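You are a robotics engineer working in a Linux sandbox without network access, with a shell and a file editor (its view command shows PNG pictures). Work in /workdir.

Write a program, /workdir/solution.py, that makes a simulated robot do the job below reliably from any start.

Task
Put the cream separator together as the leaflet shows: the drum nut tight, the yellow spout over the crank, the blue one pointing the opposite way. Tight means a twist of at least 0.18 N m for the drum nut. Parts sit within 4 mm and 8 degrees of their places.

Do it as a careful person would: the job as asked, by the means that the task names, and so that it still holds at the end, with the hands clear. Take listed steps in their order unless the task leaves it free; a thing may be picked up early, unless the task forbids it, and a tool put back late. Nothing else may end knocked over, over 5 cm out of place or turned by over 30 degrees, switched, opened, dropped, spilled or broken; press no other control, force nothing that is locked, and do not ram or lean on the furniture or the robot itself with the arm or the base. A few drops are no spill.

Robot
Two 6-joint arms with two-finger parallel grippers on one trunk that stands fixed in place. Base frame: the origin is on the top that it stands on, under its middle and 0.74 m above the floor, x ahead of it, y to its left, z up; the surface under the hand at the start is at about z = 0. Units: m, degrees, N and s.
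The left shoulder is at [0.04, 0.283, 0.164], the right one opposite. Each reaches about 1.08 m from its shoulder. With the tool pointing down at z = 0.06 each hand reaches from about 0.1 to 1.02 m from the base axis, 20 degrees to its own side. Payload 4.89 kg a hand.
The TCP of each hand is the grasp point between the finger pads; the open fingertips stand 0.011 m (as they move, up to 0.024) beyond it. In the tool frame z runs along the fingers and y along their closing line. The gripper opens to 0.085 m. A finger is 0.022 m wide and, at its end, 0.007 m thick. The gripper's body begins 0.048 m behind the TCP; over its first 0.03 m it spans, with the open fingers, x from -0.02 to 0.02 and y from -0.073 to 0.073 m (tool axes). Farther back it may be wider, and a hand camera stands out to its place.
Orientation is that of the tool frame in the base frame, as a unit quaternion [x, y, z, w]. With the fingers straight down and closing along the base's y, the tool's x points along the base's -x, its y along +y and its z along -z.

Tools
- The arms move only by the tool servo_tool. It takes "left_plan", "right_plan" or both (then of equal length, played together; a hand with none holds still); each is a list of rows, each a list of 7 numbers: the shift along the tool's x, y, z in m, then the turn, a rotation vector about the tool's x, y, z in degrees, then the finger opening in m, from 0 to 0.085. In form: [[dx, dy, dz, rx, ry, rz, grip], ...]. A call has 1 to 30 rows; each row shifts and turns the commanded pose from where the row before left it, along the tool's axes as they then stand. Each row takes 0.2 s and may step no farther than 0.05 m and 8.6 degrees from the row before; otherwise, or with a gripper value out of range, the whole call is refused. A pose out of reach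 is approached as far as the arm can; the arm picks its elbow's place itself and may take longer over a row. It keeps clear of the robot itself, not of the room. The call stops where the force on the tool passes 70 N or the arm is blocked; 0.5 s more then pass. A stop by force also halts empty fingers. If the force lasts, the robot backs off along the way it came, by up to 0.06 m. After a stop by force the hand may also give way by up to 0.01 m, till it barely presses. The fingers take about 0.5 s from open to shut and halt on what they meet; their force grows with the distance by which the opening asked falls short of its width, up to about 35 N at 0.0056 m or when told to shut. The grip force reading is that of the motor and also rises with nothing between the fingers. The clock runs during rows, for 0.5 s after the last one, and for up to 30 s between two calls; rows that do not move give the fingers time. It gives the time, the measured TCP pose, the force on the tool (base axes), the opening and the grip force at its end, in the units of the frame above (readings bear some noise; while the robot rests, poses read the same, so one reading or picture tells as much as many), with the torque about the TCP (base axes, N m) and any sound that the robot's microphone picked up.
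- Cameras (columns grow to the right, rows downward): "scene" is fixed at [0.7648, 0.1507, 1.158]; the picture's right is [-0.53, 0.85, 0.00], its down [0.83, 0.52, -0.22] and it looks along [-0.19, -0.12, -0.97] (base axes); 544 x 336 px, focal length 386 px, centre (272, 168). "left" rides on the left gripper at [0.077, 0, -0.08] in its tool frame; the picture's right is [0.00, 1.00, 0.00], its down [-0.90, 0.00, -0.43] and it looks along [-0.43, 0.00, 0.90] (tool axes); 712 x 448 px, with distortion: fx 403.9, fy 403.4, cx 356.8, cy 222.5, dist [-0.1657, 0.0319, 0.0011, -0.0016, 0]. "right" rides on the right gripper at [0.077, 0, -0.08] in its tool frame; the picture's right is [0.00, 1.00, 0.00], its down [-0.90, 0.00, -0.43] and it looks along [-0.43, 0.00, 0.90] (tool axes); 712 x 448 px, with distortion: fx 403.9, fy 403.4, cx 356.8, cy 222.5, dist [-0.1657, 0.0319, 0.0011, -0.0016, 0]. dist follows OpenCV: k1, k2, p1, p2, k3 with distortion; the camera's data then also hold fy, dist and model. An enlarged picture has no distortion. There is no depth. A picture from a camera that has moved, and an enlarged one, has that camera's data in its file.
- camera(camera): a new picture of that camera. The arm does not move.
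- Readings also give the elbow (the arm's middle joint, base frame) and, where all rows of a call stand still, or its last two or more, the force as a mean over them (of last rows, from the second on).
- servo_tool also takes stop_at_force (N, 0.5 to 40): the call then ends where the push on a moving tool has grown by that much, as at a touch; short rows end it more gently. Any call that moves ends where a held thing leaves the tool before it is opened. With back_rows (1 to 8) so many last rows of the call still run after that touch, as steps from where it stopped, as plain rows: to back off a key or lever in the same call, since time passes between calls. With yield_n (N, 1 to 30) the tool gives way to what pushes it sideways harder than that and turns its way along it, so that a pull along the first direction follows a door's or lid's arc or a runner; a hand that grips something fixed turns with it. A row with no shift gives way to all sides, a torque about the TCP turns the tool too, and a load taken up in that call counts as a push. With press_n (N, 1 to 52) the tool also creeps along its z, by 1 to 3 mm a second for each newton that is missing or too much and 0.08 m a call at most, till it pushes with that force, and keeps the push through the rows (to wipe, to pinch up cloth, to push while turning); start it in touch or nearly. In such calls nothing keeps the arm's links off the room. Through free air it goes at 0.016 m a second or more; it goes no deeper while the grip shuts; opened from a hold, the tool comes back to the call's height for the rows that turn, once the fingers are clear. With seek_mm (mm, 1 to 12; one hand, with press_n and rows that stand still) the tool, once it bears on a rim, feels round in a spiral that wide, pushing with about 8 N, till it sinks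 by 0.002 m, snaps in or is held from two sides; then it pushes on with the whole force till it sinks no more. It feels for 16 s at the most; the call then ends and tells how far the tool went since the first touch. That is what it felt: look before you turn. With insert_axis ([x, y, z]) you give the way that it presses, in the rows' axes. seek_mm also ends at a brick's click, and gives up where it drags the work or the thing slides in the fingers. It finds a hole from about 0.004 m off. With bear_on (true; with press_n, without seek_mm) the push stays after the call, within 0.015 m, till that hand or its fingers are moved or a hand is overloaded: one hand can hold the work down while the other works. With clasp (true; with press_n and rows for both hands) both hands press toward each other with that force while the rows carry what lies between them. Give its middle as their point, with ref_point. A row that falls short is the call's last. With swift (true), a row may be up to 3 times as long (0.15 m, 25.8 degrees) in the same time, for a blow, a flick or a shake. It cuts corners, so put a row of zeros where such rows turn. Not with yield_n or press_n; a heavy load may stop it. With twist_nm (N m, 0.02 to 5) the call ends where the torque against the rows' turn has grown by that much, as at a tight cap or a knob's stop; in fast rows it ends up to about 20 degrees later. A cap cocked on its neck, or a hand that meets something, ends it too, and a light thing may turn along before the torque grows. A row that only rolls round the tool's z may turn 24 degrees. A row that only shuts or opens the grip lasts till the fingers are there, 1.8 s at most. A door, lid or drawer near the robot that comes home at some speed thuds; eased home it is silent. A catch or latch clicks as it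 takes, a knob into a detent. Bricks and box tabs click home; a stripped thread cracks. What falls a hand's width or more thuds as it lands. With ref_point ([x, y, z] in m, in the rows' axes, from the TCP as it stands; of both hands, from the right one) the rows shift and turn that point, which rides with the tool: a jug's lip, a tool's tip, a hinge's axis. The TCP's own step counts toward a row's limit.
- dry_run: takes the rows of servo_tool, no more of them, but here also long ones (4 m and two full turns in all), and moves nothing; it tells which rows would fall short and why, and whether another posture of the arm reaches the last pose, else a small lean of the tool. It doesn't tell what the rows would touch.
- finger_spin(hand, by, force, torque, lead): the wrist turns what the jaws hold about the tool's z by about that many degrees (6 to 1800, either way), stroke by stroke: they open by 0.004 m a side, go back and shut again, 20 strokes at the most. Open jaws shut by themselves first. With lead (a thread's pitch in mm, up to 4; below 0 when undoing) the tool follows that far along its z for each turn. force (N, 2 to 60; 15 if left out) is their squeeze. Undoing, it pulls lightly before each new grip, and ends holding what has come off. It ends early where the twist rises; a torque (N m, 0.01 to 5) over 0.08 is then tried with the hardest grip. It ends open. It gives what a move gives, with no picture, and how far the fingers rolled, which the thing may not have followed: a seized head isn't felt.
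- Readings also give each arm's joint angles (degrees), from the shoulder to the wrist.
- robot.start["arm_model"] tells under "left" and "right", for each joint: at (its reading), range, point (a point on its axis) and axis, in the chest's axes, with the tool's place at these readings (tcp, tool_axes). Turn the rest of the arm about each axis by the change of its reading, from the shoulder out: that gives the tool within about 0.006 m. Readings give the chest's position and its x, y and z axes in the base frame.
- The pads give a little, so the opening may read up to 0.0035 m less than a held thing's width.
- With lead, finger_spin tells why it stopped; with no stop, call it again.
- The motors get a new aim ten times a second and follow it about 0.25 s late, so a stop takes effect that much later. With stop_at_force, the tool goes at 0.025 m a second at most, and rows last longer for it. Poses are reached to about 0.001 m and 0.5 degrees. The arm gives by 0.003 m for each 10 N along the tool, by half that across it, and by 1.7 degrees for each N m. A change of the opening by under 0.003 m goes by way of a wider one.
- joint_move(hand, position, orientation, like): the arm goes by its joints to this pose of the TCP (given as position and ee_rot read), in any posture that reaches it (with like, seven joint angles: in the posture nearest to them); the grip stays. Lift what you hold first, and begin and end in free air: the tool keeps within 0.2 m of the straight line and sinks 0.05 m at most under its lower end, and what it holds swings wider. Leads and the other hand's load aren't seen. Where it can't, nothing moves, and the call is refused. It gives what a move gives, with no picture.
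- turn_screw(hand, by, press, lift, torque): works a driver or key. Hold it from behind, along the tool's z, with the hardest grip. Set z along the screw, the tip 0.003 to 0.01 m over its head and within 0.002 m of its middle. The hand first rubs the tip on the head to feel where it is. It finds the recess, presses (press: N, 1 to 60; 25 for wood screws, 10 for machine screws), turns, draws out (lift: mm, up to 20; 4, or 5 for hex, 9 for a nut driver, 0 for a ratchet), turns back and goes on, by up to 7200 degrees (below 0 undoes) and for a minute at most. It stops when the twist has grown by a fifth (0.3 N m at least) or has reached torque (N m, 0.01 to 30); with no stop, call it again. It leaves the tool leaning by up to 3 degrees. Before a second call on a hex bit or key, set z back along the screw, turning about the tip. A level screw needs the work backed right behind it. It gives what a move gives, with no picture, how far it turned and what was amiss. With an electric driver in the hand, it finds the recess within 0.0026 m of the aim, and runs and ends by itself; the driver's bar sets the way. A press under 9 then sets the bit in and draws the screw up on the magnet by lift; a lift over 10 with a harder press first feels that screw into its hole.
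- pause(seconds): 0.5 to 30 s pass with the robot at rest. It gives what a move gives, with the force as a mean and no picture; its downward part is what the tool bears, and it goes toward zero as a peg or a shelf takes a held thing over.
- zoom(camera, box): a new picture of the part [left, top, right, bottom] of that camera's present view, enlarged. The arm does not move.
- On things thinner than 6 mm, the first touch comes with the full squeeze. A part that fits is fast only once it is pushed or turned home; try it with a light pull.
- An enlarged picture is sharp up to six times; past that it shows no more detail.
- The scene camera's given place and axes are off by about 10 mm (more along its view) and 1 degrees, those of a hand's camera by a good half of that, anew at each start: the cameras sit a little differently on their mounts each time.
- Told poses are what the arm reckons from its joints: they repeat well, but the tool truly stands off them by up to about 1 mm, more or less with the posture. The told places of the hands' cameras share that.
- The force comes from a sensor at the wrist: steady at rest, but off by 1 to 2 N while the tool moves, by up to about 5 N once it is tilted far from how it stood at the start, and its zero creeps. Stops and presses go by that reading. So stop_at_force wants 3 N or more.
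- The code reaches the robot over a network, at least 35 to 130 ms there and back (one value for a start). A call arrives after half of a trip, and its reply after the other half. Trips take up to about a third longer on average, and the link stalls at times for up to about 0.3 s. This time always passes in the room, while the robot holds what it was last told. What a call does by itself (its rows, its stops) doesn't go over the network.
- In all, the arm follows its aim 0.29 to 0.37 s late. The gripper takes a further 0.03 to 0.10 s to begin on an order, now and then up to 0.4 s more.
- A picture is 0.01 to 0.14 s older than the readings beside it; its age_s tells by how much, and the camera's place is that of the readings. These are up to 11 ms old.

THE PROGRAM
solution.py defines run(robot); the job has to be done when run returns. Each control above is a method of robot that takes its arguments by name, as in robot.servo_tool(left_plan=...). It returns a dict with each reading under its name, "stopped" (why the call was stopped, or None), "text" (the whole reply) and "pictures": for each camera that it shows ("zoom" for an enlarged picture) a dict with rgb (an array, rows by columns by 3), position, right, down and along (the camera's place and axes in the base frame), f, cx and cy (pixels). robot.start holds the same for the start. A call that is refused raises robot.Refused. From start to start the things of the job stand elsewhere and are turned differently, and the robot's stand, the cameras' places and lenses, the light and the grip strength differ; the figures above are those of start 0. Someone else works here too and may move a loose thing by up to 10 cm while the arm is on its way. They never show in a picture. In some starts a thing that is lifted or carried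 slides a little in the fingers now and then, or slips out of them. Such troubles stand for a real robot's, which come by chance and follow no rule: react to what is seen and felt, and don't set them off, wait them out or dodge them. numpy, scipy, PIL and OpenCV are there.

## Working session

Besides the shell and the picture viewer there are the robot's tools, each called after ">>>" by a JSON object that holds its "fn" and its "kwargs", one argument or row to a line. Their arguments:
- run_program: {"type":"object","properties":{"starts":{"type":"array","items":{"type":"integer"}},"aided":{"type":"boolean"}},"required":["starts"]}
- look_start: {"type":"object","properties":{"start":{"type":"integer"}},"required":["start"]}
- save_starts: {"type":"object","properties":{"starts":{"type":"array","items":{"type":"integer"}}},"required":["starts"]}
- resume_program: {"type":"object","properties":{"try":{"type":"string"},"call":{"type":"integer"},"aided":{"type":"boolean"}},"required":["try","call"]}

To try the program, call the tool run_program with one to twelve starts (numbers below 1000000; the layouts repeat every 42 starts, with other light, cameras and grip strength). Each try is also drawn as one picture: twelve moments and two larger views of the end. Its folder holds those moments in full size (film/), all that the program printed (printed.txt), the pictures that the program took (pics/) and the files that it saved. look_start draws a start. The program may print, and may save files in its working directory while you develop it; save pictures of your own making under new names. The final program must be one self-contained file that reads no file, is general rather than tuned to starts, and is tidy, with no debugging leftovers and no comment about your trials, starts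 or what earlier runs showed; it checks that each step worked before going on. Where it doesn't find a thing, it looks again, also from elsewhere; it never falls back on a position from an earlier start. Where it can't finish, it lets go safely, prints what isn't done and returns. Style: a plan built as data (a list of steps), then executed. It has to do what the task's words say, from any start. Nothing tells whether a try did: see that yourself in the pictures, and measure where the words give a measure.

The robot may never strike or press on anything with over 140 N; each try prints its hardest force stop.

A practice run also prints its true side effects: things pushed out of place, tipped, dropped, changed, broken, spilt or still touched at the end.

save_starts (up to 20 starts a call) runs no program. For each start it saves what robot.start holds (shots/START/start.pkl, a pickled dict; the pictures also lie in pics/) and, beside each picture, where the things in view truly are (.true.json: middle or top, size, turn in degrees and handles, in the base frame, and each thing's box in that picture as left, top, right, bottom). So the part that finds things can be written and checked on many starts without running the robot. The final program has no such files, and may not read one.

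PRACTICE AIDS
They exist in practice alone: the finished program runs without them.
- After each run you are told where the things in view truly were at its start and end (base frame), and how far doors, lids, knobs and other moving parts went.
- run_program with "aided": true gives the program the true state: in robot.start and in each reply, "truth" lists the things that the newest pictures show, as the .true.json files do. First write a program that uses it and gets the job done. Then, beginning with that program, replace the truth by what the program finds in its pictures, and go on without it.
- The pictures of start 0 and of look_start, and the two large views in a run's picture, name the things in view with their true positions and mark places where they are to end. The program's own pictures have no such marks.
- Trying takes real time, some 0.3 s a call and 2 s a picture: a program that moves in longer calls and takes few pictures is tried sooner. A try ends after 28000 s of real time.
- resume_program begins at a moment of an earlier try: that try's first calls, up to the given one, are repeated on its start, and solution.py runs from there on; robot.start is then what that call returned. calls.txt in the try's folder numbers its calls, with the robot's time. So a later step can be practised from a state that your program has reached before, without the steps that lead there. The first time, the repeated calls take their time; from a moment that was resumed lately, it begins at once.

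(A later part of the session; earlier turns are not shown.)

```bash
cd /workdir; wc -l dev/src/*; cat dev/build.sh; ls runs | tail -20
```

```text
   88 dev/src/0_head.py
  213 dev/src/1_parts.py
  250 dev/src/2_vision.py
  223 dev/src/3_bench.py
  282 dev/src/4_arm.py
  181 dev/src/5_grips.py
  579 dev/src/6_job.py
 1816 total
#!/bin/bash
# build.sh [final] | build.sh dev "ONLY list" "RESUME tuple"
cd /workdir
python3 - "$@" <<'P'
import sys,glob
src='\n\n\n'.join(open(f).read().strip('\n') for f in sorted(glob.glob('dev/src/*.py')))+'\n'
a=sys.argv[1:]+['','','']
if a[0]=='final':
    src=''.join(l for l in src.splitlines(True) if '#DEV' not in l)
else:
    src+=open('dev/rec.py').read()+'ONLY = %s\nRESUME = %s\n'%(a[1] or None,a[2] or None)
open('solution.py','w').write(src)
P
010_start4
010_start9
011_start16
011_start3
012_start16
012_start3
013_start0
013_start8
014_start43
014_start47
014_start48
014_start49
014_start53
014_start54
014_start56
014_start57
014_start60
014_start61
015_start0
015_start8
```

```bash
cd /workdir; cat dev/src/0_head.py dev/src/1_parts.py dev/src/2_vision.py
```

```text
"""Puts the cream separator together in the order of its leaflet.

Parts are found by fitting their outlines to pictures from the hand cameras, whose mounts are
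first calibrated on the stand. Moves are checked against a model of the room before they run.
Part drawings are in millimetres; everything else is in metres, degrees and newtons.
"""
from contextlib import contextmanager, suppress
from dataclasses import dataclass, field
from functools import lru_cache
from heapq import heappop, heappush
from itertools import islice, product, takewhile

import cv2
import numpy as np
from scipy.spatial.transform import Rotation

MM = 0.001
X, Y, Z = np.eye(3)
HANDS = ("left", "right")


class Setback(Exception):
    """An attempt did not work; the message says what was seen or felt."""


# ---------------------------------------------------------------- frames

def unit(v):
    return v / np.maximum(np.linalg.norm(v, axis=-1, keepdims=True), 1e-12)


def frame(rotation=np.eye(3), position=(0, 0, 0)):
    pose = np.eye(4)
    pose[:3, :3], pose[:3, 3] = rotation, position
    return pose


def shift(vector):
    return frame(position=vector)


def turn(axis, degrees):
    return frame(cv2.Rodrigues(np.asarray(axis, float) * np.radians(degrees))[0])


def turn_about(point, axis, degrees):
    return shift(point) @ turn(axis, degrees) @ shift(-np.asarray(point))


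def inverse(pose):
    return frame(pose[:3, :3].T, -pose[:3, :3].T @ pose[:3, 3])


def carry(pose, points):
    return np.asarray(points) @ pose[:3, :3].T + pose[:3, 3]


def rotation_vector(rotation):
    return Rotation.from_matrix(rotation[:3, :3]).as_rotvec(degrees=True)


def angle_between(a, b):
    return float(np.degrees(np.arccos(np.clip(unit(a) @ unit(b), -1, 1))))


def tilt_of(pose):
    return angle_between(pose[:3, 2], Z)


def heading(azimuth, elevation=0.0):
    a, e = np.radians([azimuth, elevation])
    return np.array([np.cos(a) * np.cos(e), np.sin(a) * np.cos(e), np.sin(e)])


def upright_turn(axis):
    """The smallest turn that brings an axis to the vertical."""
    return turn(unit(np.cross(axis, Z)), angle_between(axis, Z))


def between(a, b, share):
    pose = a @ turn(rotation_vector(inverse(a) @ b), share)
    pose[:3, 3] = a[:3, 3] + share * (b[:3, 3] - a[:3, 3])
    return pose


DOWN = turn(Y, 180)


# ---------------------------------------------------------------- shapes

def box(xs, ys, zs, pose=np.eye(4)):
    """A box from its extents in mm, as (pose of its middle, half sizes)."""
    extents = np.array([xs, ys, zs], float) * MM
    return pose @ shift(extents.mean(1)), np.abs(extents[:, 1] - extents[:, 0]) / 2


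def box_skin(block, spacing):
    pose, half = block
    axes = [np.linspace(-h, h, int(2 * h / spacing) + 2) for h in half]
    points = np.stack(np.meshgrid(*axes), -1).reshape(-1, 3)
    return carry(pose, points[np.isclose(np.abs(points), half).any(1)])


def loop(corners, weight=1.0):
    return [(a, b, weight) for a, b in zip(corners, corners[1:] + corners[:1])]


def square(half, z, weight=1.0):
    return loop([(half, half, z), (-half, half, z), (-half, -half, z), (half, -half, z)], weight)


class Shape:
    """A turned profile plus boxes, with the rims and straight edges that show in pictures."""
    CELL = 0.25 * MM

    def __init__(self, profile=(), rims=(), boxes=(), lines=(), axis=(0, 0), spacing=2.5 * MM):
        self.profile = np.array(profile, float).reshape(-1, 2) * MM
        self.axis = np.array([*axis, 0.0]) * MM
        self.boxes = list(boxes)
        edges = [self._rim(r * MM, z * MM, w, spacing) for r, z, w in rims]
        edges += [self._line(np.array(a) * MM, np.array(b) * MM, w, spacing) for a, b, w in lines]
        self.edges = np.vstack(edges) if edges else np.zeros((0, 7))
        skin = [box_skin(b, max(4 * MM, b[1].max() / 8)) for b in self.boxes]
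        for a, b in zip(self.profile, self.profile[1:]):
            for r, z in np.linspace(a, b, int(np.linalg.norm(b - a) / (12 * MM)) + 2)[1:]:
                skin.append(self._rim(r, z, 1, 9 * MM)[:, :3])
        self.skin = np.vstack(skin)
        self.middle, self.half = (self.skin.min(0) + self.skin.max(0)) / 2, np.ptp(self.skin, axis=0) / 2
        self.radius = np.linalg.norm(self.skin - self.middle, axis=1).max()
        if len(self.profile):
            self._tabulate_profile()

    def _rim(self, r, z, weight, spacing):
        a = np.linspace(0, 2 * np.pi, int(np.clip(2 * np.pi * r / spacing, 24, 100)), endpoint=False)
        c, s, one = np.cos(a), np.sin(a), np.ones_like(a)
        points = np.stack([r * c, r * s, z * one], 1) + self.axis
        return np.column_stack([points, -s, c, 0 * one, weight * one])

    @staticmethod
    def _line(a, b, weight, spacing):
        count = int(np.clip(np.linalg.norm(b - a) / spacing, 4, 40))
        points = a + np.outer((np.arange(count) + 1) / (count + 1), b - a)
        return np.column_stack([points, np.tile([*unit(b - a), weight], (count, 1))])

    def _tabulate_profile(self):
        self.corner = np.array([0.0, self.profile[:, 1].min() - 30 * MM])
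        columns, rows = ((self.profile.max(0) + 30 * MM - self.corner) / self.CELL).astype(int)
        inside = np.zeros((rows, columns), np.uint8)
        cv2.fillPoly(inside, [np.round((self.profile - self.corner) / self.CELL).astype(np.int32)], 1)
        self.table = self.CELL * (cv2.distanceTransform(1 - inside, cv2.DIST_L2, 0)
                                  - np.maximum(cv2.distanceTransform(inside, cv2.DIST_L2, 0) - 1, 0))

    def distance(self, points):
        """Signed distance of points, given in the shape's own frame."""
        least = np.full(len(points), np.inf)
        if len(self.profile):
            local = points - self.axis
            cell = (np.stack([np.hypot(local[:, 0], local[:, 1]), local[:, 2]], 1) - self.corner) / self.CELL
            held = np.clip(cell, 0, np.array(self.table.shape[::-1]) - 1)
            column, row = np.round(held).astype(int).T
            least = self.table[row, column] + np.hypot(*(cell - held).T) * self.CELL
        for pose, half in self.boxes:
            over = np.abs(carry(inverse(pose), points)) - half
            least = np.minimum(least, np.linalg.norm(np.maximum(over, 0), axis=1) + np.minimum(over.max(1), 0))
        return least

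    def hides(self, points, eye):
        """Which points have some of this shape between them and the eye."""
        length = np.linalg.norm(eye - points, axis=1)
        rays = (eye - points) / length[:, None]
        hidden = np.zeros(len(points), bool)
        nearest = ((self.middle - points) * rays).sum(1)
        chord = self.radius ** 2 - ((self.middle - points) ** 2).sum(1) + nearest ** 2
        near = np.flatnonzero(chord > 0)
        if not len(near):
            return hidden
        points, rays, length = points[near], rays[near], length[near]
        for pose, half in self.boxes:
            start, way = carry(inverse(pose), points), rays @ pose[:3, :3] + 1e-12
            ends = np.stack([(side * (half - 0.25 * MM) - start) / way for side in (-1, 1)])
            hidden[near] |= np.maximum(ends.min(0).max(1), 0.8 * MM) < np.minimum(ends.max(0).min(1), length)
        if len(self.profile):
            first = np.maximum(nearest[near] - np.sqrt(chord[near]), 1.0 * MM)
            steps = first[:, None] + np.arange(0, 2 * self.radius, 2 * MM)
            local = (points - self.axis)[:, None] + steps[..., None] * rays[:, None]
            cells = [(np.hypot(local[..., 0], local[..., 1]) / self.CELL).astype(np.float32),
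                     ((local[..., 2] - self.corner[1]) / self.CELL).astype(np.float32)]
            depth = cv2.remap(self.table, *cells, cv2.INTER_NEAREST, borderValue=1.0)
            hidden[near] |= ((depth < -0.3 * MM) & (steps < length[:, None])).any(1)
        return hidden

    def outline(self, eye):
        """Edge samples (point, tangent, weight) that are not hidden by the shape itself."""
        edges = [self.edges]
        local = eye - self.axis
        away, bearing = max(np.hypot(*local[:2]), 1e-6), np.arctan2(local[1], local[0])
        for (r0, z0), (r1, z1) in zip(self.profile, self.profile[1:]):
            if z1 - z0 > 4 * MM and abs(cosine := (r0 + (r1 - r0) * (local[2] - z0) / (z1 - z0)) / away) < 1:
                for a in (bearing - np.arccos(cosine), bearing + np.arccos(cosine)):
                    ends = [self.axis + [r * np.cos(a), r * np.sin(a), z] for r, z in ((r0, z0), (r1, z1))]
                    seen = np.sin(np.radians(angle_between(ends[1] - ends[0], eye - ends[0])))
                    edges.append(self._line(*ends, 0.6 * seen, 2.5 * MM))
        edges = np.vstack(edges)
        return edges[~self.hides(edges[:, :3], eye)]


def spout_shape():
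    slope = turn_about([0.055, 0, 0.027], Y, 6)
    corner = lambda *point: carry(slope, np.array(point) * MM) / MM
    lines = [(corner(57, side * y, z), corner(125, side * y, z), weight)
             for side in (-1, 1) for y, z, weight in ((11, 33, 1.0), (8, 33, 0.5), (11, 20.6, 0.7))]
    return Shape([(34, 6), (45, 6), (45, 0), (49, 0), (51, 2), (51, 5), (56, 5), (56, 38), (52, 38), (52, 10.5),
                  (37.3, 10.5), (37.3, 18), (34, 18)],
                 [(56, 38, 1), (52, 38, 1), (37.3, 18, 0.7), (34, 18, 0.7), (56, 5, 0.5), (34, 6, 0.3)],
                 [box((54, 125), ys, (20.4, top), slope) for ys, top in (((-11, 11), 23), ((-11, -8), 33.3), ((8, 11), 33.3))],
                 lines)


def crank_shape():
    corners = [(9.5, 9.5), (-9.5, 9.5), (-9.5, -9.5), (9.5, -9.5)]
    lines = square(9.5, 0) + [((x, y, 0), (x, y, 18), 1) for x, y in corners]
    lines += loop([(46.6, 9, 23.6), (-9, 9, 23.6), (-9, -9, 23.6), (46.6, -9, 23.6)])
    lines += [((10, y, 18.3), (46, y, 18.3), 0.7) for y in (-9, 9)] + [((46.6, -9, 18.3), (46.6, 9, 18.3), 0.7)]
    return Shape([(0, 24), (5.5, 24), (9, 35), (9, 54), (5.5, 62), (0, 62)], [(5.5, 62, 0.5)],
                 [box((-9.5, 9.5), (-9.5, 9.5), (0, 18)), box((-9.3, 47), (-9.3, 9.3), (18, 24))], lines, axis=(38, 0))


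def shaft_shape():
    end = [(69.5, 5, 63.2), (69.5, -5, 63.2), (69.5, -5, 53.2), (69.5, 5, 53.2)]
    return Shape(boxes=[box((40, 53), (-12, 12), (46, 70)), box((53, 70), (-5, 5), (53.2, 63.2))],
                 lines=loop(end, 0.7) + [((54, y, z), (x, y, z), 1) for x, y, z in end], spacing=1.5 * MM)


def drum_base_shape():
    upright = [((x, y, 0), (x, y, 16), 1) for x, y in product((-13, 13), repeat=2)]
    return Shape([(0, 16), (29, 16), (29, 23.8), (28.3, 24.5), (7, 24.5), (7, 66), (6, 67), (6, 80), (5, 81), (0, 81)],
                 [(28.6, 24.3, 1), (29, 16.3, 0.5), (5, 81, 1), (7, 66, 0.4), (7, 24.5, 0.4)],
                 [box((-13, 13), (-13, 13), (0, 16))], square(13, 0) + square(7.5, 0, 0.7) + upright)


SHAPES = {
    "stand": Shape([(0, 0), (68, 0), (68, 8.5), (42, 16), (42, 84), (56, 94), (56, 106.2), (52, 106.2), (52, 101), (0, 101)],
                   [(55.9, 106.2, 1), (51.85, 106.2, 1), (56, 94, 0.4), (68, 8.5, 0.3)]),
    "spindle": Shape(boxes=[box((-6, 6), (-6, 6), (101, 112.3))], lines=square(4.65, 113.5) + square(6, 112, 0.5)),
    "shaft": shaft_shape(),
    "drum base": drum_base_shape(),
    "disc": Shape([(22, 0), (24, 0), (24, 5), (7.75, 18), (7.75, 13)], [(24, 5, 1), (7.75, 18, 1), (24, 0, 0.5)]),
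    "hood": Shape([(26, 0), (29, 0), (29, 22.5), (13, 38), (13, 44), (7.75, 44), (7.75, 37), (26, 21)],
                  [(29, 22.5, 0.8), (13, 44, 1), (7.75, 44, 1.5), (29, 0, 0.4), (13, 38, 0.4)]),
    "nut": Shape([(6.2, 0), (12.8, 0), (13.8, 1), (13.8, 13), (12.8, 14), (6.2, 14)],
                 [(6.2, 14, 1), (13.7, 13, 1), (13.7, 1, 1), (6.2, 0, 1)], spacing=1.5 * MM),
    "spout": spout_shape(),
    "chamber": Shape([(0, 21), (45, 21), (45, 0), (49, 0), (51, 2), (51, 5), (56, 5), (56, 56), (52, 56), (52, 25.5),
                      (23.4, 25.5), (23.4, 39.5), (21.6, 39.5), (20.2, 38.3), (20.2, 25.5), (0, 25.5)],
                     [(56, 56, 1), (52, 56, 1), (23.4, 39.5, 1), (20.2, 38.3, 0.6), (3.75, 25.5, 1), (56, 5, 0.4)]),
    "float": Shape([(0, 0), (17, 0), (19, 2), (19, 10), (17, 12), (7, 12), (7, 27), (6, 28), (0, 28)],
                   [(18.9, 10, 1), (18.9, 2, 1), (17, 12, 0.4), (7, 27, 0.6), (6, 28, 0.4)], spacing=2 * MM),
    "bowl": Shape([(0, 3), (45, 3), (45, 0), (49, 0), (51, 2), (51, 5), (56, 5), (69.5, 36), (69.5, 60), (70, 62),
                   (68.3, 64), (66, 62), (66, 39), (53, 9), (0, 7)],
                  [(70.2, 62, 1), (66.3, 62, 1), (4.75, 7, 1), (69.5, 36, 0.3)]),
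    "crank": crank_shape(),
}
PEG = Shape([(0, 0), (8, 0), (6, 24), (0, 24)])
PEG_LIFT = 5 * MM
LEAFLET_LEAN = turn(Y, -30)
LEAFLET = Shape(boxes=[box((-3, 0), (-210, 210), (0, 304), LEAFLET_LEAN), box((-193, -3), (-210, 210), (0, 3))],
                lines=loop([(-1, 210, 2), (-152, 210, 263.3), (-152, -210, 263.3), (-1, -210, 2)])
                + loop([(-4, 210, 3), (-193, 210, 3), (-193, -210, 3), (-4, -210, 3)], 0.5)[:3], spacing=10 * MM)
BOARD_HALF = np.array([165, 410]) * MM
BOARD_TOP = 14 * MM
BOARD = Shape(boxes=[box((-165, 165), (-410, 410), (0, 14))], spacing=15 * MM,
              lines=loop([(165, 410, 14), (-165, 410, 14), (-165, -410, 14), (165, -410, 14)]))
HOUSING = Shape(boxes=[box((66, 100), (-20, 20), (-115, -78)), box((-53, 66), (-25, 25), (-122, -80))])


def fingertip(gap):
    """How far the fingertips stand beyond the TCP; they swing forward on their links as they close."""
    return np.sqrt(0.0571 ** 2 - (gap / 2 - 0.0055) ** 2) - 0.0327


def gripper_boxes(gap):
    inner, tip = gap / 2 / MM, fingertip(gap) / MM
    boxes = [box((-20, 20), (-73, 73), (-80, -48))]
    for side in (-1, 1):
        across = lambda near, far: (side * near, side * far)
        boxes += [box((-11, 11), across(inner, inner + 7.2), (tip - 38, tip)),
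                  box((-7.5, 7.5), across(inner + 7, inner + 13.5), (tip - 40, tip - 6.5)),
                  box((-19, 19), across(inner, inner + 33), (tip - 54, tip - 39)),
                  box((-19.5, 19.5), across(max(inner - 12, 0), min(inner + 52, 75)), (-50, tip - 52))]
    return boxes


@lru_cache(maxsize=None)
def gripper_at(millimetres):
    return Shape(boxes=gripper_boxes(millimetres * MM))


def gripper_shape(gap):
    return gripper_at(round(gap / MM))


# ---------------------------------------------------------------- seeing

CAMERA_MOUNT = shift([0.0769, 0, -0.0803]) @ turn(Y, -25.5) @ turn(Z, 90)


@dataclass(eq=False)
class Thing:
    """Something on the bench. While its pose is unknown, `hint` is a point near which to look for it."""
    name: str
    shape: Shape
    pose: np.ndarray = None
    hint: np.ndarray = None

    @property
    def kind(self):
        return next((kind for kind, shape in SHAPES.items() if shape is self.shape), None)

    @property
    def middle(self):
        return carry(self.pose, self.shape.middle)

    @property
    def skin(self):
        return carry(self.pose, self.shape.skin)

    def at(self, pose):
        return Thing(self.name, self.shape, pose)

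    def turned(self, axis, degrees, about=None):
        return self.at(turn_about(self.middle if about is None else about, axis, degrees) @ self.pose)

    def distance(self, points):
        return self.shape.distance(carry(inverse(self.pose), points))

    def overlaps(self, other):
        if np.linalg.norm(self.middle - other.middle) > self.shape.radius + other.shape.radius:
            return False
        return bool((self.distance(other.skin) < 0).mean() > 0.04 or np.linalg.norm(self.middle - other.middle) < 0.02)

    def hides(self, points, eye):
        back = inverse(self.pose)
        return self.shape.hides(carry(back, points), carry(back, eye))


@dataclass(eq=False)
class Camera:
    """Where a hand's camera sits in the tool's frame."""
    mount: np.ndarray = field(default_factory=CAMERA_MOUNT.copy)


def edge_field(image):
    """Per pixel the direction of the edge as (cos, sin) of twice its angle, fading where it is faint."""
    across, down = (cv2.Sobel(image, -1, *order, scale=1 / 8) for order in ((1, 0), (0, 1)))
    cosine, sine = (across ** 2 - down ** 2).sum(2), (2 * across * down).sum(2)
    strength = np.hypot(cosine, sine)
    scale = strength + np.float32(np.clip(6 * np.median(strength), 0.009 ** 2, 0.03 ** 2))
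    return cv2.GaussianBlur(np.dstack([cosine / scale, sine / scale, np.ones_like(scale)]), (0, 0), 0.8)


class View:
    """One undistorted picture of a hand camera."""

    def __init__(self, picture, camera, tcp, gap):
        left, _, right = np.linalg.svd(np.stack([picture[axis] for axis in ("right", "down", "along")], 1))
        self.tool = frame(left @ right @ CAMERA_MOUNT[:3, :3].T, tcp)
        self.camera, self.rgb = camera, picture["rgb"]
        self.fingers = Thing("fingers", gripper_shape(gap), self.tool)
        self.focal, self.centre = picture["f"], np.array([picture["cx"], picture["cy"]]) - 0.5
        self.image = cv2.GaussianBlur(np.sqrt(self.rgb / np.float32(255) + 0.01), (0, 0), 0.9)
        self.fields, level = [], self.image
        for _ in range(4):
            self.fields.append(edge_field(level))
            level = cv2.pyrDown(level)

    @property
    def pose(self):
        return self.tool @ self.camera.mount

    def project(self, points):
        local = carry(inverse(self.pose), points)
        return local[..., :2] / np.maximum(local[..., 2:], 0.01) * self.focal + self.centre

    def shows(self, points, margin=0.0):
        """Which points lie in the picture, or within a margin (m) of it."""
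        pixels = self.project(points)
        slack = (margin * self.scale(points) - 3)[..., None]
        return ((pixels > -slack) & (pixels < np.array(self.rgb.shape[1::-1]) + slack)).all(-1)

    def scale(self, points):
        return self.focal / np.maximum((points - self.pose[:3, 3]) @ self.pose[:3, 2], 0.01)

    def sight(self, thing, others=(), margin=0.0):
        """A thing's edges as this picture would show them: points, pixels, normals and weights that sum to
        the share of the outline that is in view."""
        eye = self.pose[:3, 3]
        edges = thing.shape.outline(carry(inverse(thing.pose), eye))
        points, weights = carry(thing.pose, edges[:, :3]), edges[:, 6] / edges[:, 6].sum()
        keep = self.shows(points, margin)
        for other in (self.fingers, *others):
            if other is not thing and keep.any():
                keep[keep] = ~other.hides(points[keep], eye)
        points, tangents = points[keep], edges[keep, 3:6] @ thing.pose[:3, :3].T
        pixels = self.project(points)
        along = unit(self.project(points + 0.1 * MM * tangents) - pixels)
        return points, pixels, along[:, ::-1] * [-1, 1], weights[keep]

    def nearest_edges(self, pixels, normals, reach):
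        """How far along each normal (px) the picture's edge lies, and how clear it is (0 to 1)."""
        steps = np.arange(-reach - 1.5, reach + 1.6, 0.5)
        profile = 0
        for aside in (-1.5, 0, 1.5):
            spots = (pixels + aside * normals[:, ::-1] * [1, -1])[:, None] + steps[:, None] * normals[:, None]
            profile += cv2.remap(self.image, spots.astype(np.float32), None, cv2.INTER_CUBIC,
                                 borderMode=cv2.BORDER_REPLICATE) / 3
        slope = np.linalg.norm(profile[:, 2:] - profile[:, :-2], axis=2)
        before, here, after = slope[:, :-2], slope[:, 1:-1], slope[:, 2:]
        merit = np.minimum(here, 0.05) * np.exp(-(steps[2:-2] / reach) ** 2 * 1.4) * (here > before) * (here >= after)
        best = np.arange(len(pixels)), merit.argmax(1)
        between_steps = (before - after)[best] / (2 * (before - 2 * here + after)[best] - 1e-9)
        clarity = np.clip((here[best] - 0.005) / 0.02, 0, 1) * (merit[best] > 0)
        return steps[2:-2][best[1]] + 0.5 * np.clip(between_steps, -1, 1), clarity

    def agreement(self, points, normals, weights, offsets, step, wary=True):
        """For each offset of an outline: how well the picture's edges run along it, and how much of it shows.
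        If wary, edges that all run one way count little, as the wood's grain could be behind them."""
        level = int(np.clip(np.round(np.log2(step * self.scale(points.mean(0)) / 1.8)), 0, len(self.fields) - 1))
        local = carry(inverse(self.pose), points).astype(np.float32)
        moved = (offsets @ self.pose[:3, :3]).astype(np.float32)
        zoom = np.float32(self.focal / 2 ** level) / np.maximum(local[:, 2, None] + moved[:, 2], 0.01)
        maps = [(local[:, i, None] + moved[:, i]) * zoom + np.float32(self.centre[i] / 2 ** level) for i in (0, 1)]
        found = cv2.remap(self.fields[level], *maps, cv2.INTER_LINEAR)
        wanted = np.array([normals[:, 0] ** 2 - normals[:, 1] ** 2, 2 * normals[:, 0] * normals[:, 1]])
        wanted = weights * (wanted - 0.8 * wary * (wanted @ weights)[:, None])
        return wanted[0] @ found[..., 0] + wanted[1] @ found[..., 1], weights @ found[..., 2]

    def colours(self, points):
        """Red, green and blue at those of the points that show, relative to the bright parts of the picture."""
        column, row = self.project(points[self.shows(points)]).astype(int).T
        return (self.rgb[row, column] + 3.0) / np.percentile(self.rgb[::8, ::8, 0], 80)


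def lattice(reach, step, axes=(X, Y)):
    ticks = np.arange(-round(reach / step), round(reach / step) + 1) * step
    return np.stack(np.meshgrid(*[ticks] * len(axes)), -1).reshape(-1, len(axes)) @ np.array(axes)


def scan(thing, views, reach, step, others=(), axes=(X, Y)):
    """Slides a thing's outline over the pictures; gives the best score and the thing at that place."""
    offsets = lattice(reach, step, axes)
    total, shown = np.zeros(len(offsets)), 0.2
    for view in views:
        if view.shows(thing.middle, thing.shape.radius / 2 + reach):
            points, _, normals, weights = view.sight(thing, others, margin=reach)
            if len(points) > 5:
                few = slice(None, None, len(points) // 70 + 1)
                agree, share = view.agreement(points[few], normals[few], weights[few] * few.step, offsets, step)
                total, shown = total + agree, shown + share
    score = total / shown
    return score.max(), thing.at(shift(offsets[score.argmax()]) @ thing.pose)


def best_of(guesses, views, reach, step, others=(), axes=(X, Y)):
    return max((scan(guess, views, reach, step, others, axes) for guess in guesses), key=lambda pair: pair[0])[1]


def twist(change):
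    return frame(cv2.Rodrigues(change[:3])[0], change[3:])


def fit(things, views, pivot, turns, shifts, others=(), calibrate=None, roam=0.0, reaches=(2, 1.2, 0.7, 0.4)):
    """Moves things as one body until their edges lie on those in the pictures.

    The body turns and shifts about the pivot frame; turns (degrees) and shifts (mm) tell how unsure each of its
    axes is. A camera given as `calibrate` has its mount adjusted too. With `roam`, each picture is first
    searched that far around by itself. Edges are matched within each of the reaches (mm) in turn."""
    spread = np.concatenate([np.radians(turns), np.array(shifts) * MM, np.radians([0.8] * 3), [8 * MM] * 3])
    change, starts = np.zeros(12), [inverse(pivot) @ thing.pose for thing in things]
    mount = calibrate and calibrate.mount
    for reach in reaches:
        matches = []
        for view, (thing, start) in product(views, zip(things, starts)):
            guess = scan(thing, [view], roam, roam / 24, others)[1] if roam else thing
            points, pixels, normals, weights = view.sight(guess, [t for t in (*things, *others) if t is not thing])
            if len(points):
                span = np.clip(round(reach * MM * view.scale(points).mean()), 2, 14)
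                offsets, clarity = view.nearest_edges(pixels, normals, span)
                matches.append((view, carry(start @ inverse(guess.pose), points), normals,
                                (pixels * normals).sum(1) + offsets, clarity * weights * 40, span))
        for leniency in np.array([2000, 500, 150, 50, 0]) * roam:
            matrix, vector = np.diag(spread ** -2), -change / spread ** 2
            for view, local, normals, targets, weights, span in matches:
                points = carry(pivot @ twist(change[:6]), local)
                seen = carry(inverse(view.pose), points)
                error = (view.project(points) * normals).sum(1) - targets
                pull = np.column_stack([normals, -(normals * seen[:, :2]).sum(1) / seen[:, 2]]) * view.focal / seen[:, 2:]
                on_body = pull @ view.pose[:3, :3].T @ pivot[:3, :3]
                on_camera = -pull * (view.camera is calibrate)
                slopes = np.hstack([np.cross(local, on_body), on_body, np.cross(seen, on_camera), on_camera])
                noise = 0.5 + 0.06 * MM * view.scale(points)
                weights = weights / noise ** 2 / (1 + (error / (leniency + 0.4 * span)) ** 2)
                matrix += slopes.T * weights @ slopes
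                vector -= slopes.T @ (weights * error)
            change += np.linalg.solve(matrix, vector)
            if calibrate:
                calibrate.mount = mount @ twist(change[6:])
        for thing, start in zip(things, starts):
            thing.pose = pivot @ twist(change[:6]) @ start
        roam = 0.0


def touch_up(things, view, centre, turns, sideways, upward, others, reaches):
    """Fits things to a single picture, which can tell little about shifts along its line of sight."""
    ray = unit(centre - view.pose[:3, 3])
    pivot = shift(centre) @ turn(Z, np.degrees(np.arctan2(ray[1], ray[0])))
    fit(things, [view], pivot, turns, (sideways * max(0.1, abs(ray[2])), sideways, upward), others, reaches=reaches)


def likeness(thing, views, others=(), rough=False):
    """From 0 to 1, how much of a thing's outline the pictures bear out; and how much of it they show.
    A rough match is for big things with long straight edges."""
    total, shown, play = 0.0, 0.0, (3.0 if rough else 0.2) * MM
    for view in views:
        points, pixels, normals, weights = view.sight(thing, others)
        if len(points) > 5:
            tolerance = 0.8 + play * view.scale(points)
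            offsets, clarity = view.nearest_edges(pixels, normals, round(2 * tolerance.max()))
            close = weights * np.sqrt(clarity) * np.exp(-(offsets / tolerance) ** 4)
            agree, _ = view.agreement(points, normals, close, np.zeros((1, 3)), play * (2 if rough else 1), wary=not rough)
            total, shown = total + agree[0], shown + weights.sum()
    return total / (shown + 0.05), shown


def certainty(thing, views, others):
    """A thing's likeness, less if only a scrap of it shows."""
    score, shown = likeness(thing, views, others)
    return score * min(1.0, shown / 0.6)


def calibrate(camera, stand, views):
    """Finds the camera's mount from its pictures of the stand; gives how well they then agree."""
    trials = []
    for depth in range(-24, 25, 8):
        camera.mount, guess = CAMERA_MOUNT @ shift(depth * MM * Z), stand.at(stand.pose)
        fit([guess], views, shift(guess.pose[:3, 3]), (0.05, 0.05, 0.05), (20, 20, 0.3), calibrate=camera,
            roam=24 * MM, reaches=(1, 1.2, 0.7, 0.4, 0.4))
        trials.append((likeness(guess, views)[0], camera.mount, guess.pose))
    score, camera.mount, stand.pose = max(trials, key=lambda trial: trial[0])
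    return score
```

```bash
cd /workdir; cat dev/src/3_bench.py
```

```text
# ---------------------------------------------------------------- the bench and what lies on it

SURE, FAINT = 0.3, 0.15
TILE = 0.08


def tipped(*angles):
    return [turn(X, angle) for angle in angles]


# How a part may lie: the usual ways, and those after a fall. The crank can also stand on its hub and the end of its arm.
UPRIGHT, PROPPED = tipped(0), [turn(Y, 25.6)]
USUAL = {"crank": tipped(90)}
FALLEN = {"drum base": tipped(50, 90, 112), "disc": tipped(141, 180), "hood": tipped(90, 127, 180), "nut": tipped(90),
          "float": tipped(90, 124, 180), "chamber": tipped(90, 180), "bowl": tipped(66, 90, 180), "spout": tipped(180),
          "crank": tipped(-90) + PROPPED}


def is_round(thing):
    return thing.kind not in ("spout", "crank")


def tint_fits(thing, views):
    """Whether the pictures show the part's colour, for those parts that have one."""
    body = thing.shape.skin[np.hypot(*thing.shape.skin[:, :2].T) < 57 * MM]
    colours = np.vstack([view.colours(carry(thing.pose, body)) for view in views])
    red, green, blue = np.median(colours, axis=0) if len(colours) else np.zeros(3)
    return {"blue spout": blue > 0.9 * red, "yellow spout": blue < 0.65 * red,
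            "float": green < 0.66 * red, "crank": red < 0.55}.get(thing.name, True)


class Bench:
    """What is known to be where: the board, the growing separator and the loose parts."""

    def __init__(self):
        self.board = Thing("board", BOARD, shift([0.55, 0, 0]))
        self.leaflet = Thing("leaflet", LEAFLET)
        self.fixtures, self.tower, self.loose = [self.leaflet], [], []

    def things(self, but=None):
        return [t for t in (*self.fixtures, *self.tower, *self.loose) if t is not but and t.pose is not None]

    def named(self, name):
        return next(thing for thing in self.tower if thing.name == name)

    def inset(self, points):
        """How far points lie within the board's edge."""
        return (BOARD_HALF - np.abs(carry(inverse(self.board.pose), points)[..., :2])).min(-1)

    def clearance(self, points, but=None, reach=0.04):
        """How far the nearest of the points is from the table and all on it; anything beyond the reach is as good."""
        low, high = points.min(0), points.max(0)
        least = min(reach, low[2])
        for thing in (self.board, *self.things(but)):
            middle, half = thing.middle, np.abs(thing.pose[:3, :3]) @ thing.shape.half + max(least, 0)
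            if (middle - half < high).all() and (middle + half > low).all():
                least = thing.distance(points[(np.abs(points - middle) < half).all(1)]).min(initial=least)
        return least

    def lying(self, part, rotation, spot, level):
        """The part turned like this, with its middle over a spot and its lowest point on a level."""
        turned = part.at(rotation)
        return part.at(shift([*(spot - turned.middle)[:2], level - turned.skin[:, 2].min()]) @ rotation)

    def rests(self, part, spot, attitudes):
        """The ways the part could lie near a spot: flat on the board or the table, or leaning on the board's edge."""
        inset = self.inset(spot)
        levels = [BOARD_TOP] * int(inset > -TILE / 2) + [0.0] * int(inset < TILE / 2)
        if part.kind == "disc" and attitudes is UPRIGHT:
            levels.append(BOARD_TOP + PEG_LIFT)
        for attitude, level in product(attitudes, levels):
            for yaw in [0] if abs(attitude[2, 2]) > 0.99 else range(0, 360, 20):
                yield self.lying(part, turn(Z, yaw) @ attitude, spot, level)
        if attitudes is not UPRIGHT or part.kind in ("drum base", "disc"):
            return
        local = carry(inverse(self.board.pose), spot) * [1, 1, 0]
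        foot = 2 * part.shape.profile[part.shape.profile[:, 1] < 2.5 * MM, 0].max()
        for axis, share in product((0, 1), (0.58, 0.7, 0.85)):
            out = np.sign(local[axis] + 1e-9) * np.eye(3)[axis]
            beyond = local @ out - BOARD_HALF[axis]
            if abs(beyond) < 0.7 * TILE and inset > -0.7 * TILE:
                lean = turn(np.cross(Z, out), np.degrees(np.arcsin(BOARD_TOP / (share * foot))))
                yield part.at(self.board.pose @ shift(local - beyond * out + BOARD_TOP * Z) @ lean
                              @ shift((share - 0.5) * foot * out))

    def free_places(self, part, attitudes):
        """(penalty, pose) pairs in which a part could be put down on empty stretches of the board."""
        places, spots = [], carry(self.board.pose, lattice(0.4, 0.03))
        spots = spots[self.inset(spots) > min(part.shape.radius, 0.06) + 0.01]
        around = lattice(part.shape.radius, 0.015)
        around = around[np.linalg.norm(around, axis=1) < part.shape.radius + 0.005] + (BOARD_TOP + 0.022) * Z
        for handy in product([0.53], (0.22, -0.22, 0.34, -0.34), [0]):
            for spot in sorted(spots, key=lambda spot: np.linalg.norm(spot - handy)):
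                if self.clearance(spot + around, but=part) > 0.021:
                    places += [(0.0, self.lying(part, turn(Z, yaw) @ attitude, spot, BOARD_TOP).pose)
                               for yaw, attitude in product(range(0, 360, 30), attitudes)]
                    break
        return places

    def could_rest(self, part):
        """Whether a part in this pose would neither hang in the air nor stick in the board."""
        gap = min(self.board.distance(part.skin).min(), part.skin[:, 2].min())
        overhangs = part.skin[:, 2].min() > BOARD_TOP / 2 and self.inset(part.middle) < -5 * MM
        return -3.5 * MM < gap < 3.5 * MM + PEG_LIFT * (part.kind == "disc") and not overhangs

    def refine(self, part, views):
        """Fits a resting part to the pictures from a rough guess; gives its likeness."""
        others, flat = self.things(but=part), tilt_of(part.pose) < 3
        guess = part
        if part.kind == "spout":
            guess = best_of([part.turned(Z, yaw, part.pose[:3, 3]) for yaw in range(0, 360, 5)], views, 0, 2 * MM, others)
        elif not flat:
            guess = best_of([part.turned(Z, yaw) for yaw in range(-12, 13, 4)], views, 4 * MM, 1 * MM, others)
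        part.pose = scan(guess, views, 3 * MM, 0.75 * MM, others, axes=(X, Y) if flat else (X, Y, Z))[1].pose
        return self.polish(part, views, others)

    @staticmethod
    def polish(part, views, others):
        flat = tilt_of(part.pose) < 3
        tilt, rise = (1, 2 if part.kind == "disc" else 1) if flat else (6, 3)
        fit([part], views, part.pose @ shift(part.shape.middle), (tilt, tilt, 0.05 if is_round(part) else 6),
            (3, 3, rise), others, reaches=(2.5, 2, 1.2, 0.7, 0.4))
        return certainty(part, views, others)

    def spots(self, near=None, reach=0.0):
        """Middles of the squares that cover the table, or the part of it near a place."""
        for local in lattice(0.56, TILE) + [TILE / 2, 0, 0.022]:
            spot = carry(self.board.pose, local)
            if -0.25 < local[0] < 0.21 and (near is None or np.abs(spot - near)[:2].max() < reach + TILE / 2):
                yield spot

    def search(self, part, views, near=None, reach=0.0, fallen=False):
        """Looks for a part among what is not yet accounted for; notes where it is and tells whether it was found."""
        others, attitudes = self.things(), FALLEN[part.kind] if fallen else USUAL.get(part.kind, UPRIGHT)
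        guesses = [scan(guess, views, TILE / 2, 2 * MM, others) for spot in self.spots(near, reach)
                   for guess in self.rests(part, spot, attitudes)]
        found, lead = [], FAINT
        for promise, guess in sorted(guesses, key=lambda pair: -pair[0]):
            if promise < max(FAINT, 0.65 * lead) or len(found) == 8:
                break
            seen = [view for view in views if view.shows(guess.middle, guess.shape.radius / 2)]
            if seen and tint_fits(guess, seen) and not any(other.overlaps(guess) for other in others):
                score = self.refine(guess, seen) * self.could_rest(guess)
                found.append((score, guess))
                lead = max(lead, promise * (score > SURE))
        score, best = max(found, key=lambda pair: pair[0], default=(0.0, None))
        note("search", part.name, fallen, round(score, 2), best)  #DEV
        if score > SURE:
            part.pose = best.pose
        elif score > FAINT and part.hint is None:
            part.hint = best.middle
        return score > SURE

    def line_up_tower(self, views):
        """Refits the separator as a whole to pictures from several sides."""
        fit(self.tower, views, self.tower[0].pose, (0.05, 0.05, 1), (2, 2, 0.4), reaches=(2.5, 1.5, 0.8, 0.4))

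    def search_tower(self, part, seat, views):
        """Looks for a part in its seat or caught anywhere near it; notes where it is and tells whether it was found."""
        seated, others = part.at(seat), self.things()
        guesses = [(1.0, scan(seated, views, 3 * MM, 1 * MM, others, axes=(X, Y, Z))[1])]
        leans = [(0, 0), *product((12, 25, 42, 65, 90, 135), range(0, 360, 45)), (180, 0)]
        for (lean, toward), yaw in product(leans, [0] if is_round(part) else range(-24, 25, 12)):
            if lean < 30 or part.shape.radius < 0.06:
                guess = part.at(shift(0.035 * seat[:3, 2]) @ seat @ turn(Z, yaw)).turned(heading(toward), lean)
                guesses.append(scan(guess, views, 0.045, 3 * MM, others, axes=(X, Y, Z)))
        found = []
        for _, guess in sorted(guesses, key=lambda pair: -pair[0])[:8]:
            fit([guess], views, guess.pose @ shift(guess.shape.middle), (6, 6, 0.05 if is_round(part) else 6), (3, 3, 3),
                others, reaches=(3, 2.5, 2, 1.2, 0.7, 0.4))
            taken = any(other.shape is part.shape and np.linalg.norm(other.middle - guess.middle) < 3 * MM for other in others)
            if not taken and -4 * MM < min(other.distance(guess.skin).min() for other in self.tower) < 4 * MM:
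                found.append((certainty(guess, views, others), guess))
        score, best = max(found, key=lambda pair: pair[0], default=(0.0, None))
        note("search tower", part.name, round(score, 2), best)  #DEV
        if score > SURE:
            part.pose = best.pose
        return score > SURE

    def find_board(self, views):
        """Finds the board, first roughly by where the wood turns redder but no darker, then by its edges."""
        cell, side = 5 * MM, 321
        cells = lattice(cell * (side // 2), cell) + [0.55, 0, BOARD_TOP]
        colours = np.full(cells.shape, np.nan)
        for view in views:
            colours[view.shows(cells)] = np.log(view.colours(cells))
        index = lambda offsets: np.round(offsets[:, :2] / cell).astype(int) @ [1, side]
        places, trials = index(lattice(0.2, cell)) + len(cells) // 2, []
        for yaw in range(-8, 9, 2):
            rim, along = (carry(turn(Z, yaw), BOARD.edges[:, i:i + 3]) for i in (0, 3))
            inner, outer = (colours[places[:, None] + index(rim + way * np.cross(Z, along))] for way in (0.008, -0.008))
            red, green, _ = (inner - outer).T
            scores = ((np.abs(red) < 0.2) * ((np.abs(red - green - 0.18) < 0.11) * 1 - (red < green))).sum(0)
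            trials.append((scores.max(), shift(cells[places[scores.argmax()]] * [1, 1, 0]) @ turn(Z, yaw)))
        rough = self.board.at(max(trials, key=lambda trial: trial[0])[1])
        guesses = [rough.turned(Z, yaw) for yaw in (-1, 0, 1)]
        self.board = best_of(guesses, views, 0.009, 3 * MM, self.tower)
        fit([self.board], views, self.board.pose, (0.02, 0.02, 1), (4, 4, 0.2), self.tower, reaches=(5, 3.5, 2, 1))

    def find_leaflet(self, views):
        """Looks for the leaflet before the robot; notes where it is and tells whether it was found."""
        found = []
        for ahead, aside in product((0.26, 0.38), np.arange(-0.24, 0.25, 0.12)):
            guesses = [self.leaflet.at(shift([ahead, aside, 0]) @ turn(Z, yaw)) for yaw in range(-30, 31, 2)]
            guess = best_of(guesses, views, 0.064, 4 * MM)
            fit([guess], views, guess.pose, (0.02, 0.02, 2), (4, 4, 0.2), reaches=(5, 3.5, 2))
            found.append((likeness(guess, views, rough=True)[0], guess.pose))
        score, pose = max(found, key=lambda pair: pair[0])
        note("leaflet", desc(pose), np.array(sorted(f[0] for f in found)))  #DEV
        if score > 0.35:
            self.leaflet.pose = pose
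        return score > 0.35

    def place_for_leaflet(self, aside):
        """Square to the robot, this far aside of its middle and as far ahead as there is room to slide it."""
        others = np.vstack([thing.skin for thing in (self.board, *self.things(but=self.leaflet))])
        room = lambda pose: self.leaflet.at(pose).distance(others).min()
        for ahead in np.arange(0.40, 0.26, -0.01):
            place = shift([ahead, aside, 0])
            way = [between(self.leaflet.pose, place, share) for share in np.linspace(0, 1, 8)]
            if room(place) > 0.035 and all(room(pose) > min(0.015, room(way[0]) - 2 * MM) for pose in way):
                return place
        return shift([self.leaflet.pose[0, 3], aside, 0])
```

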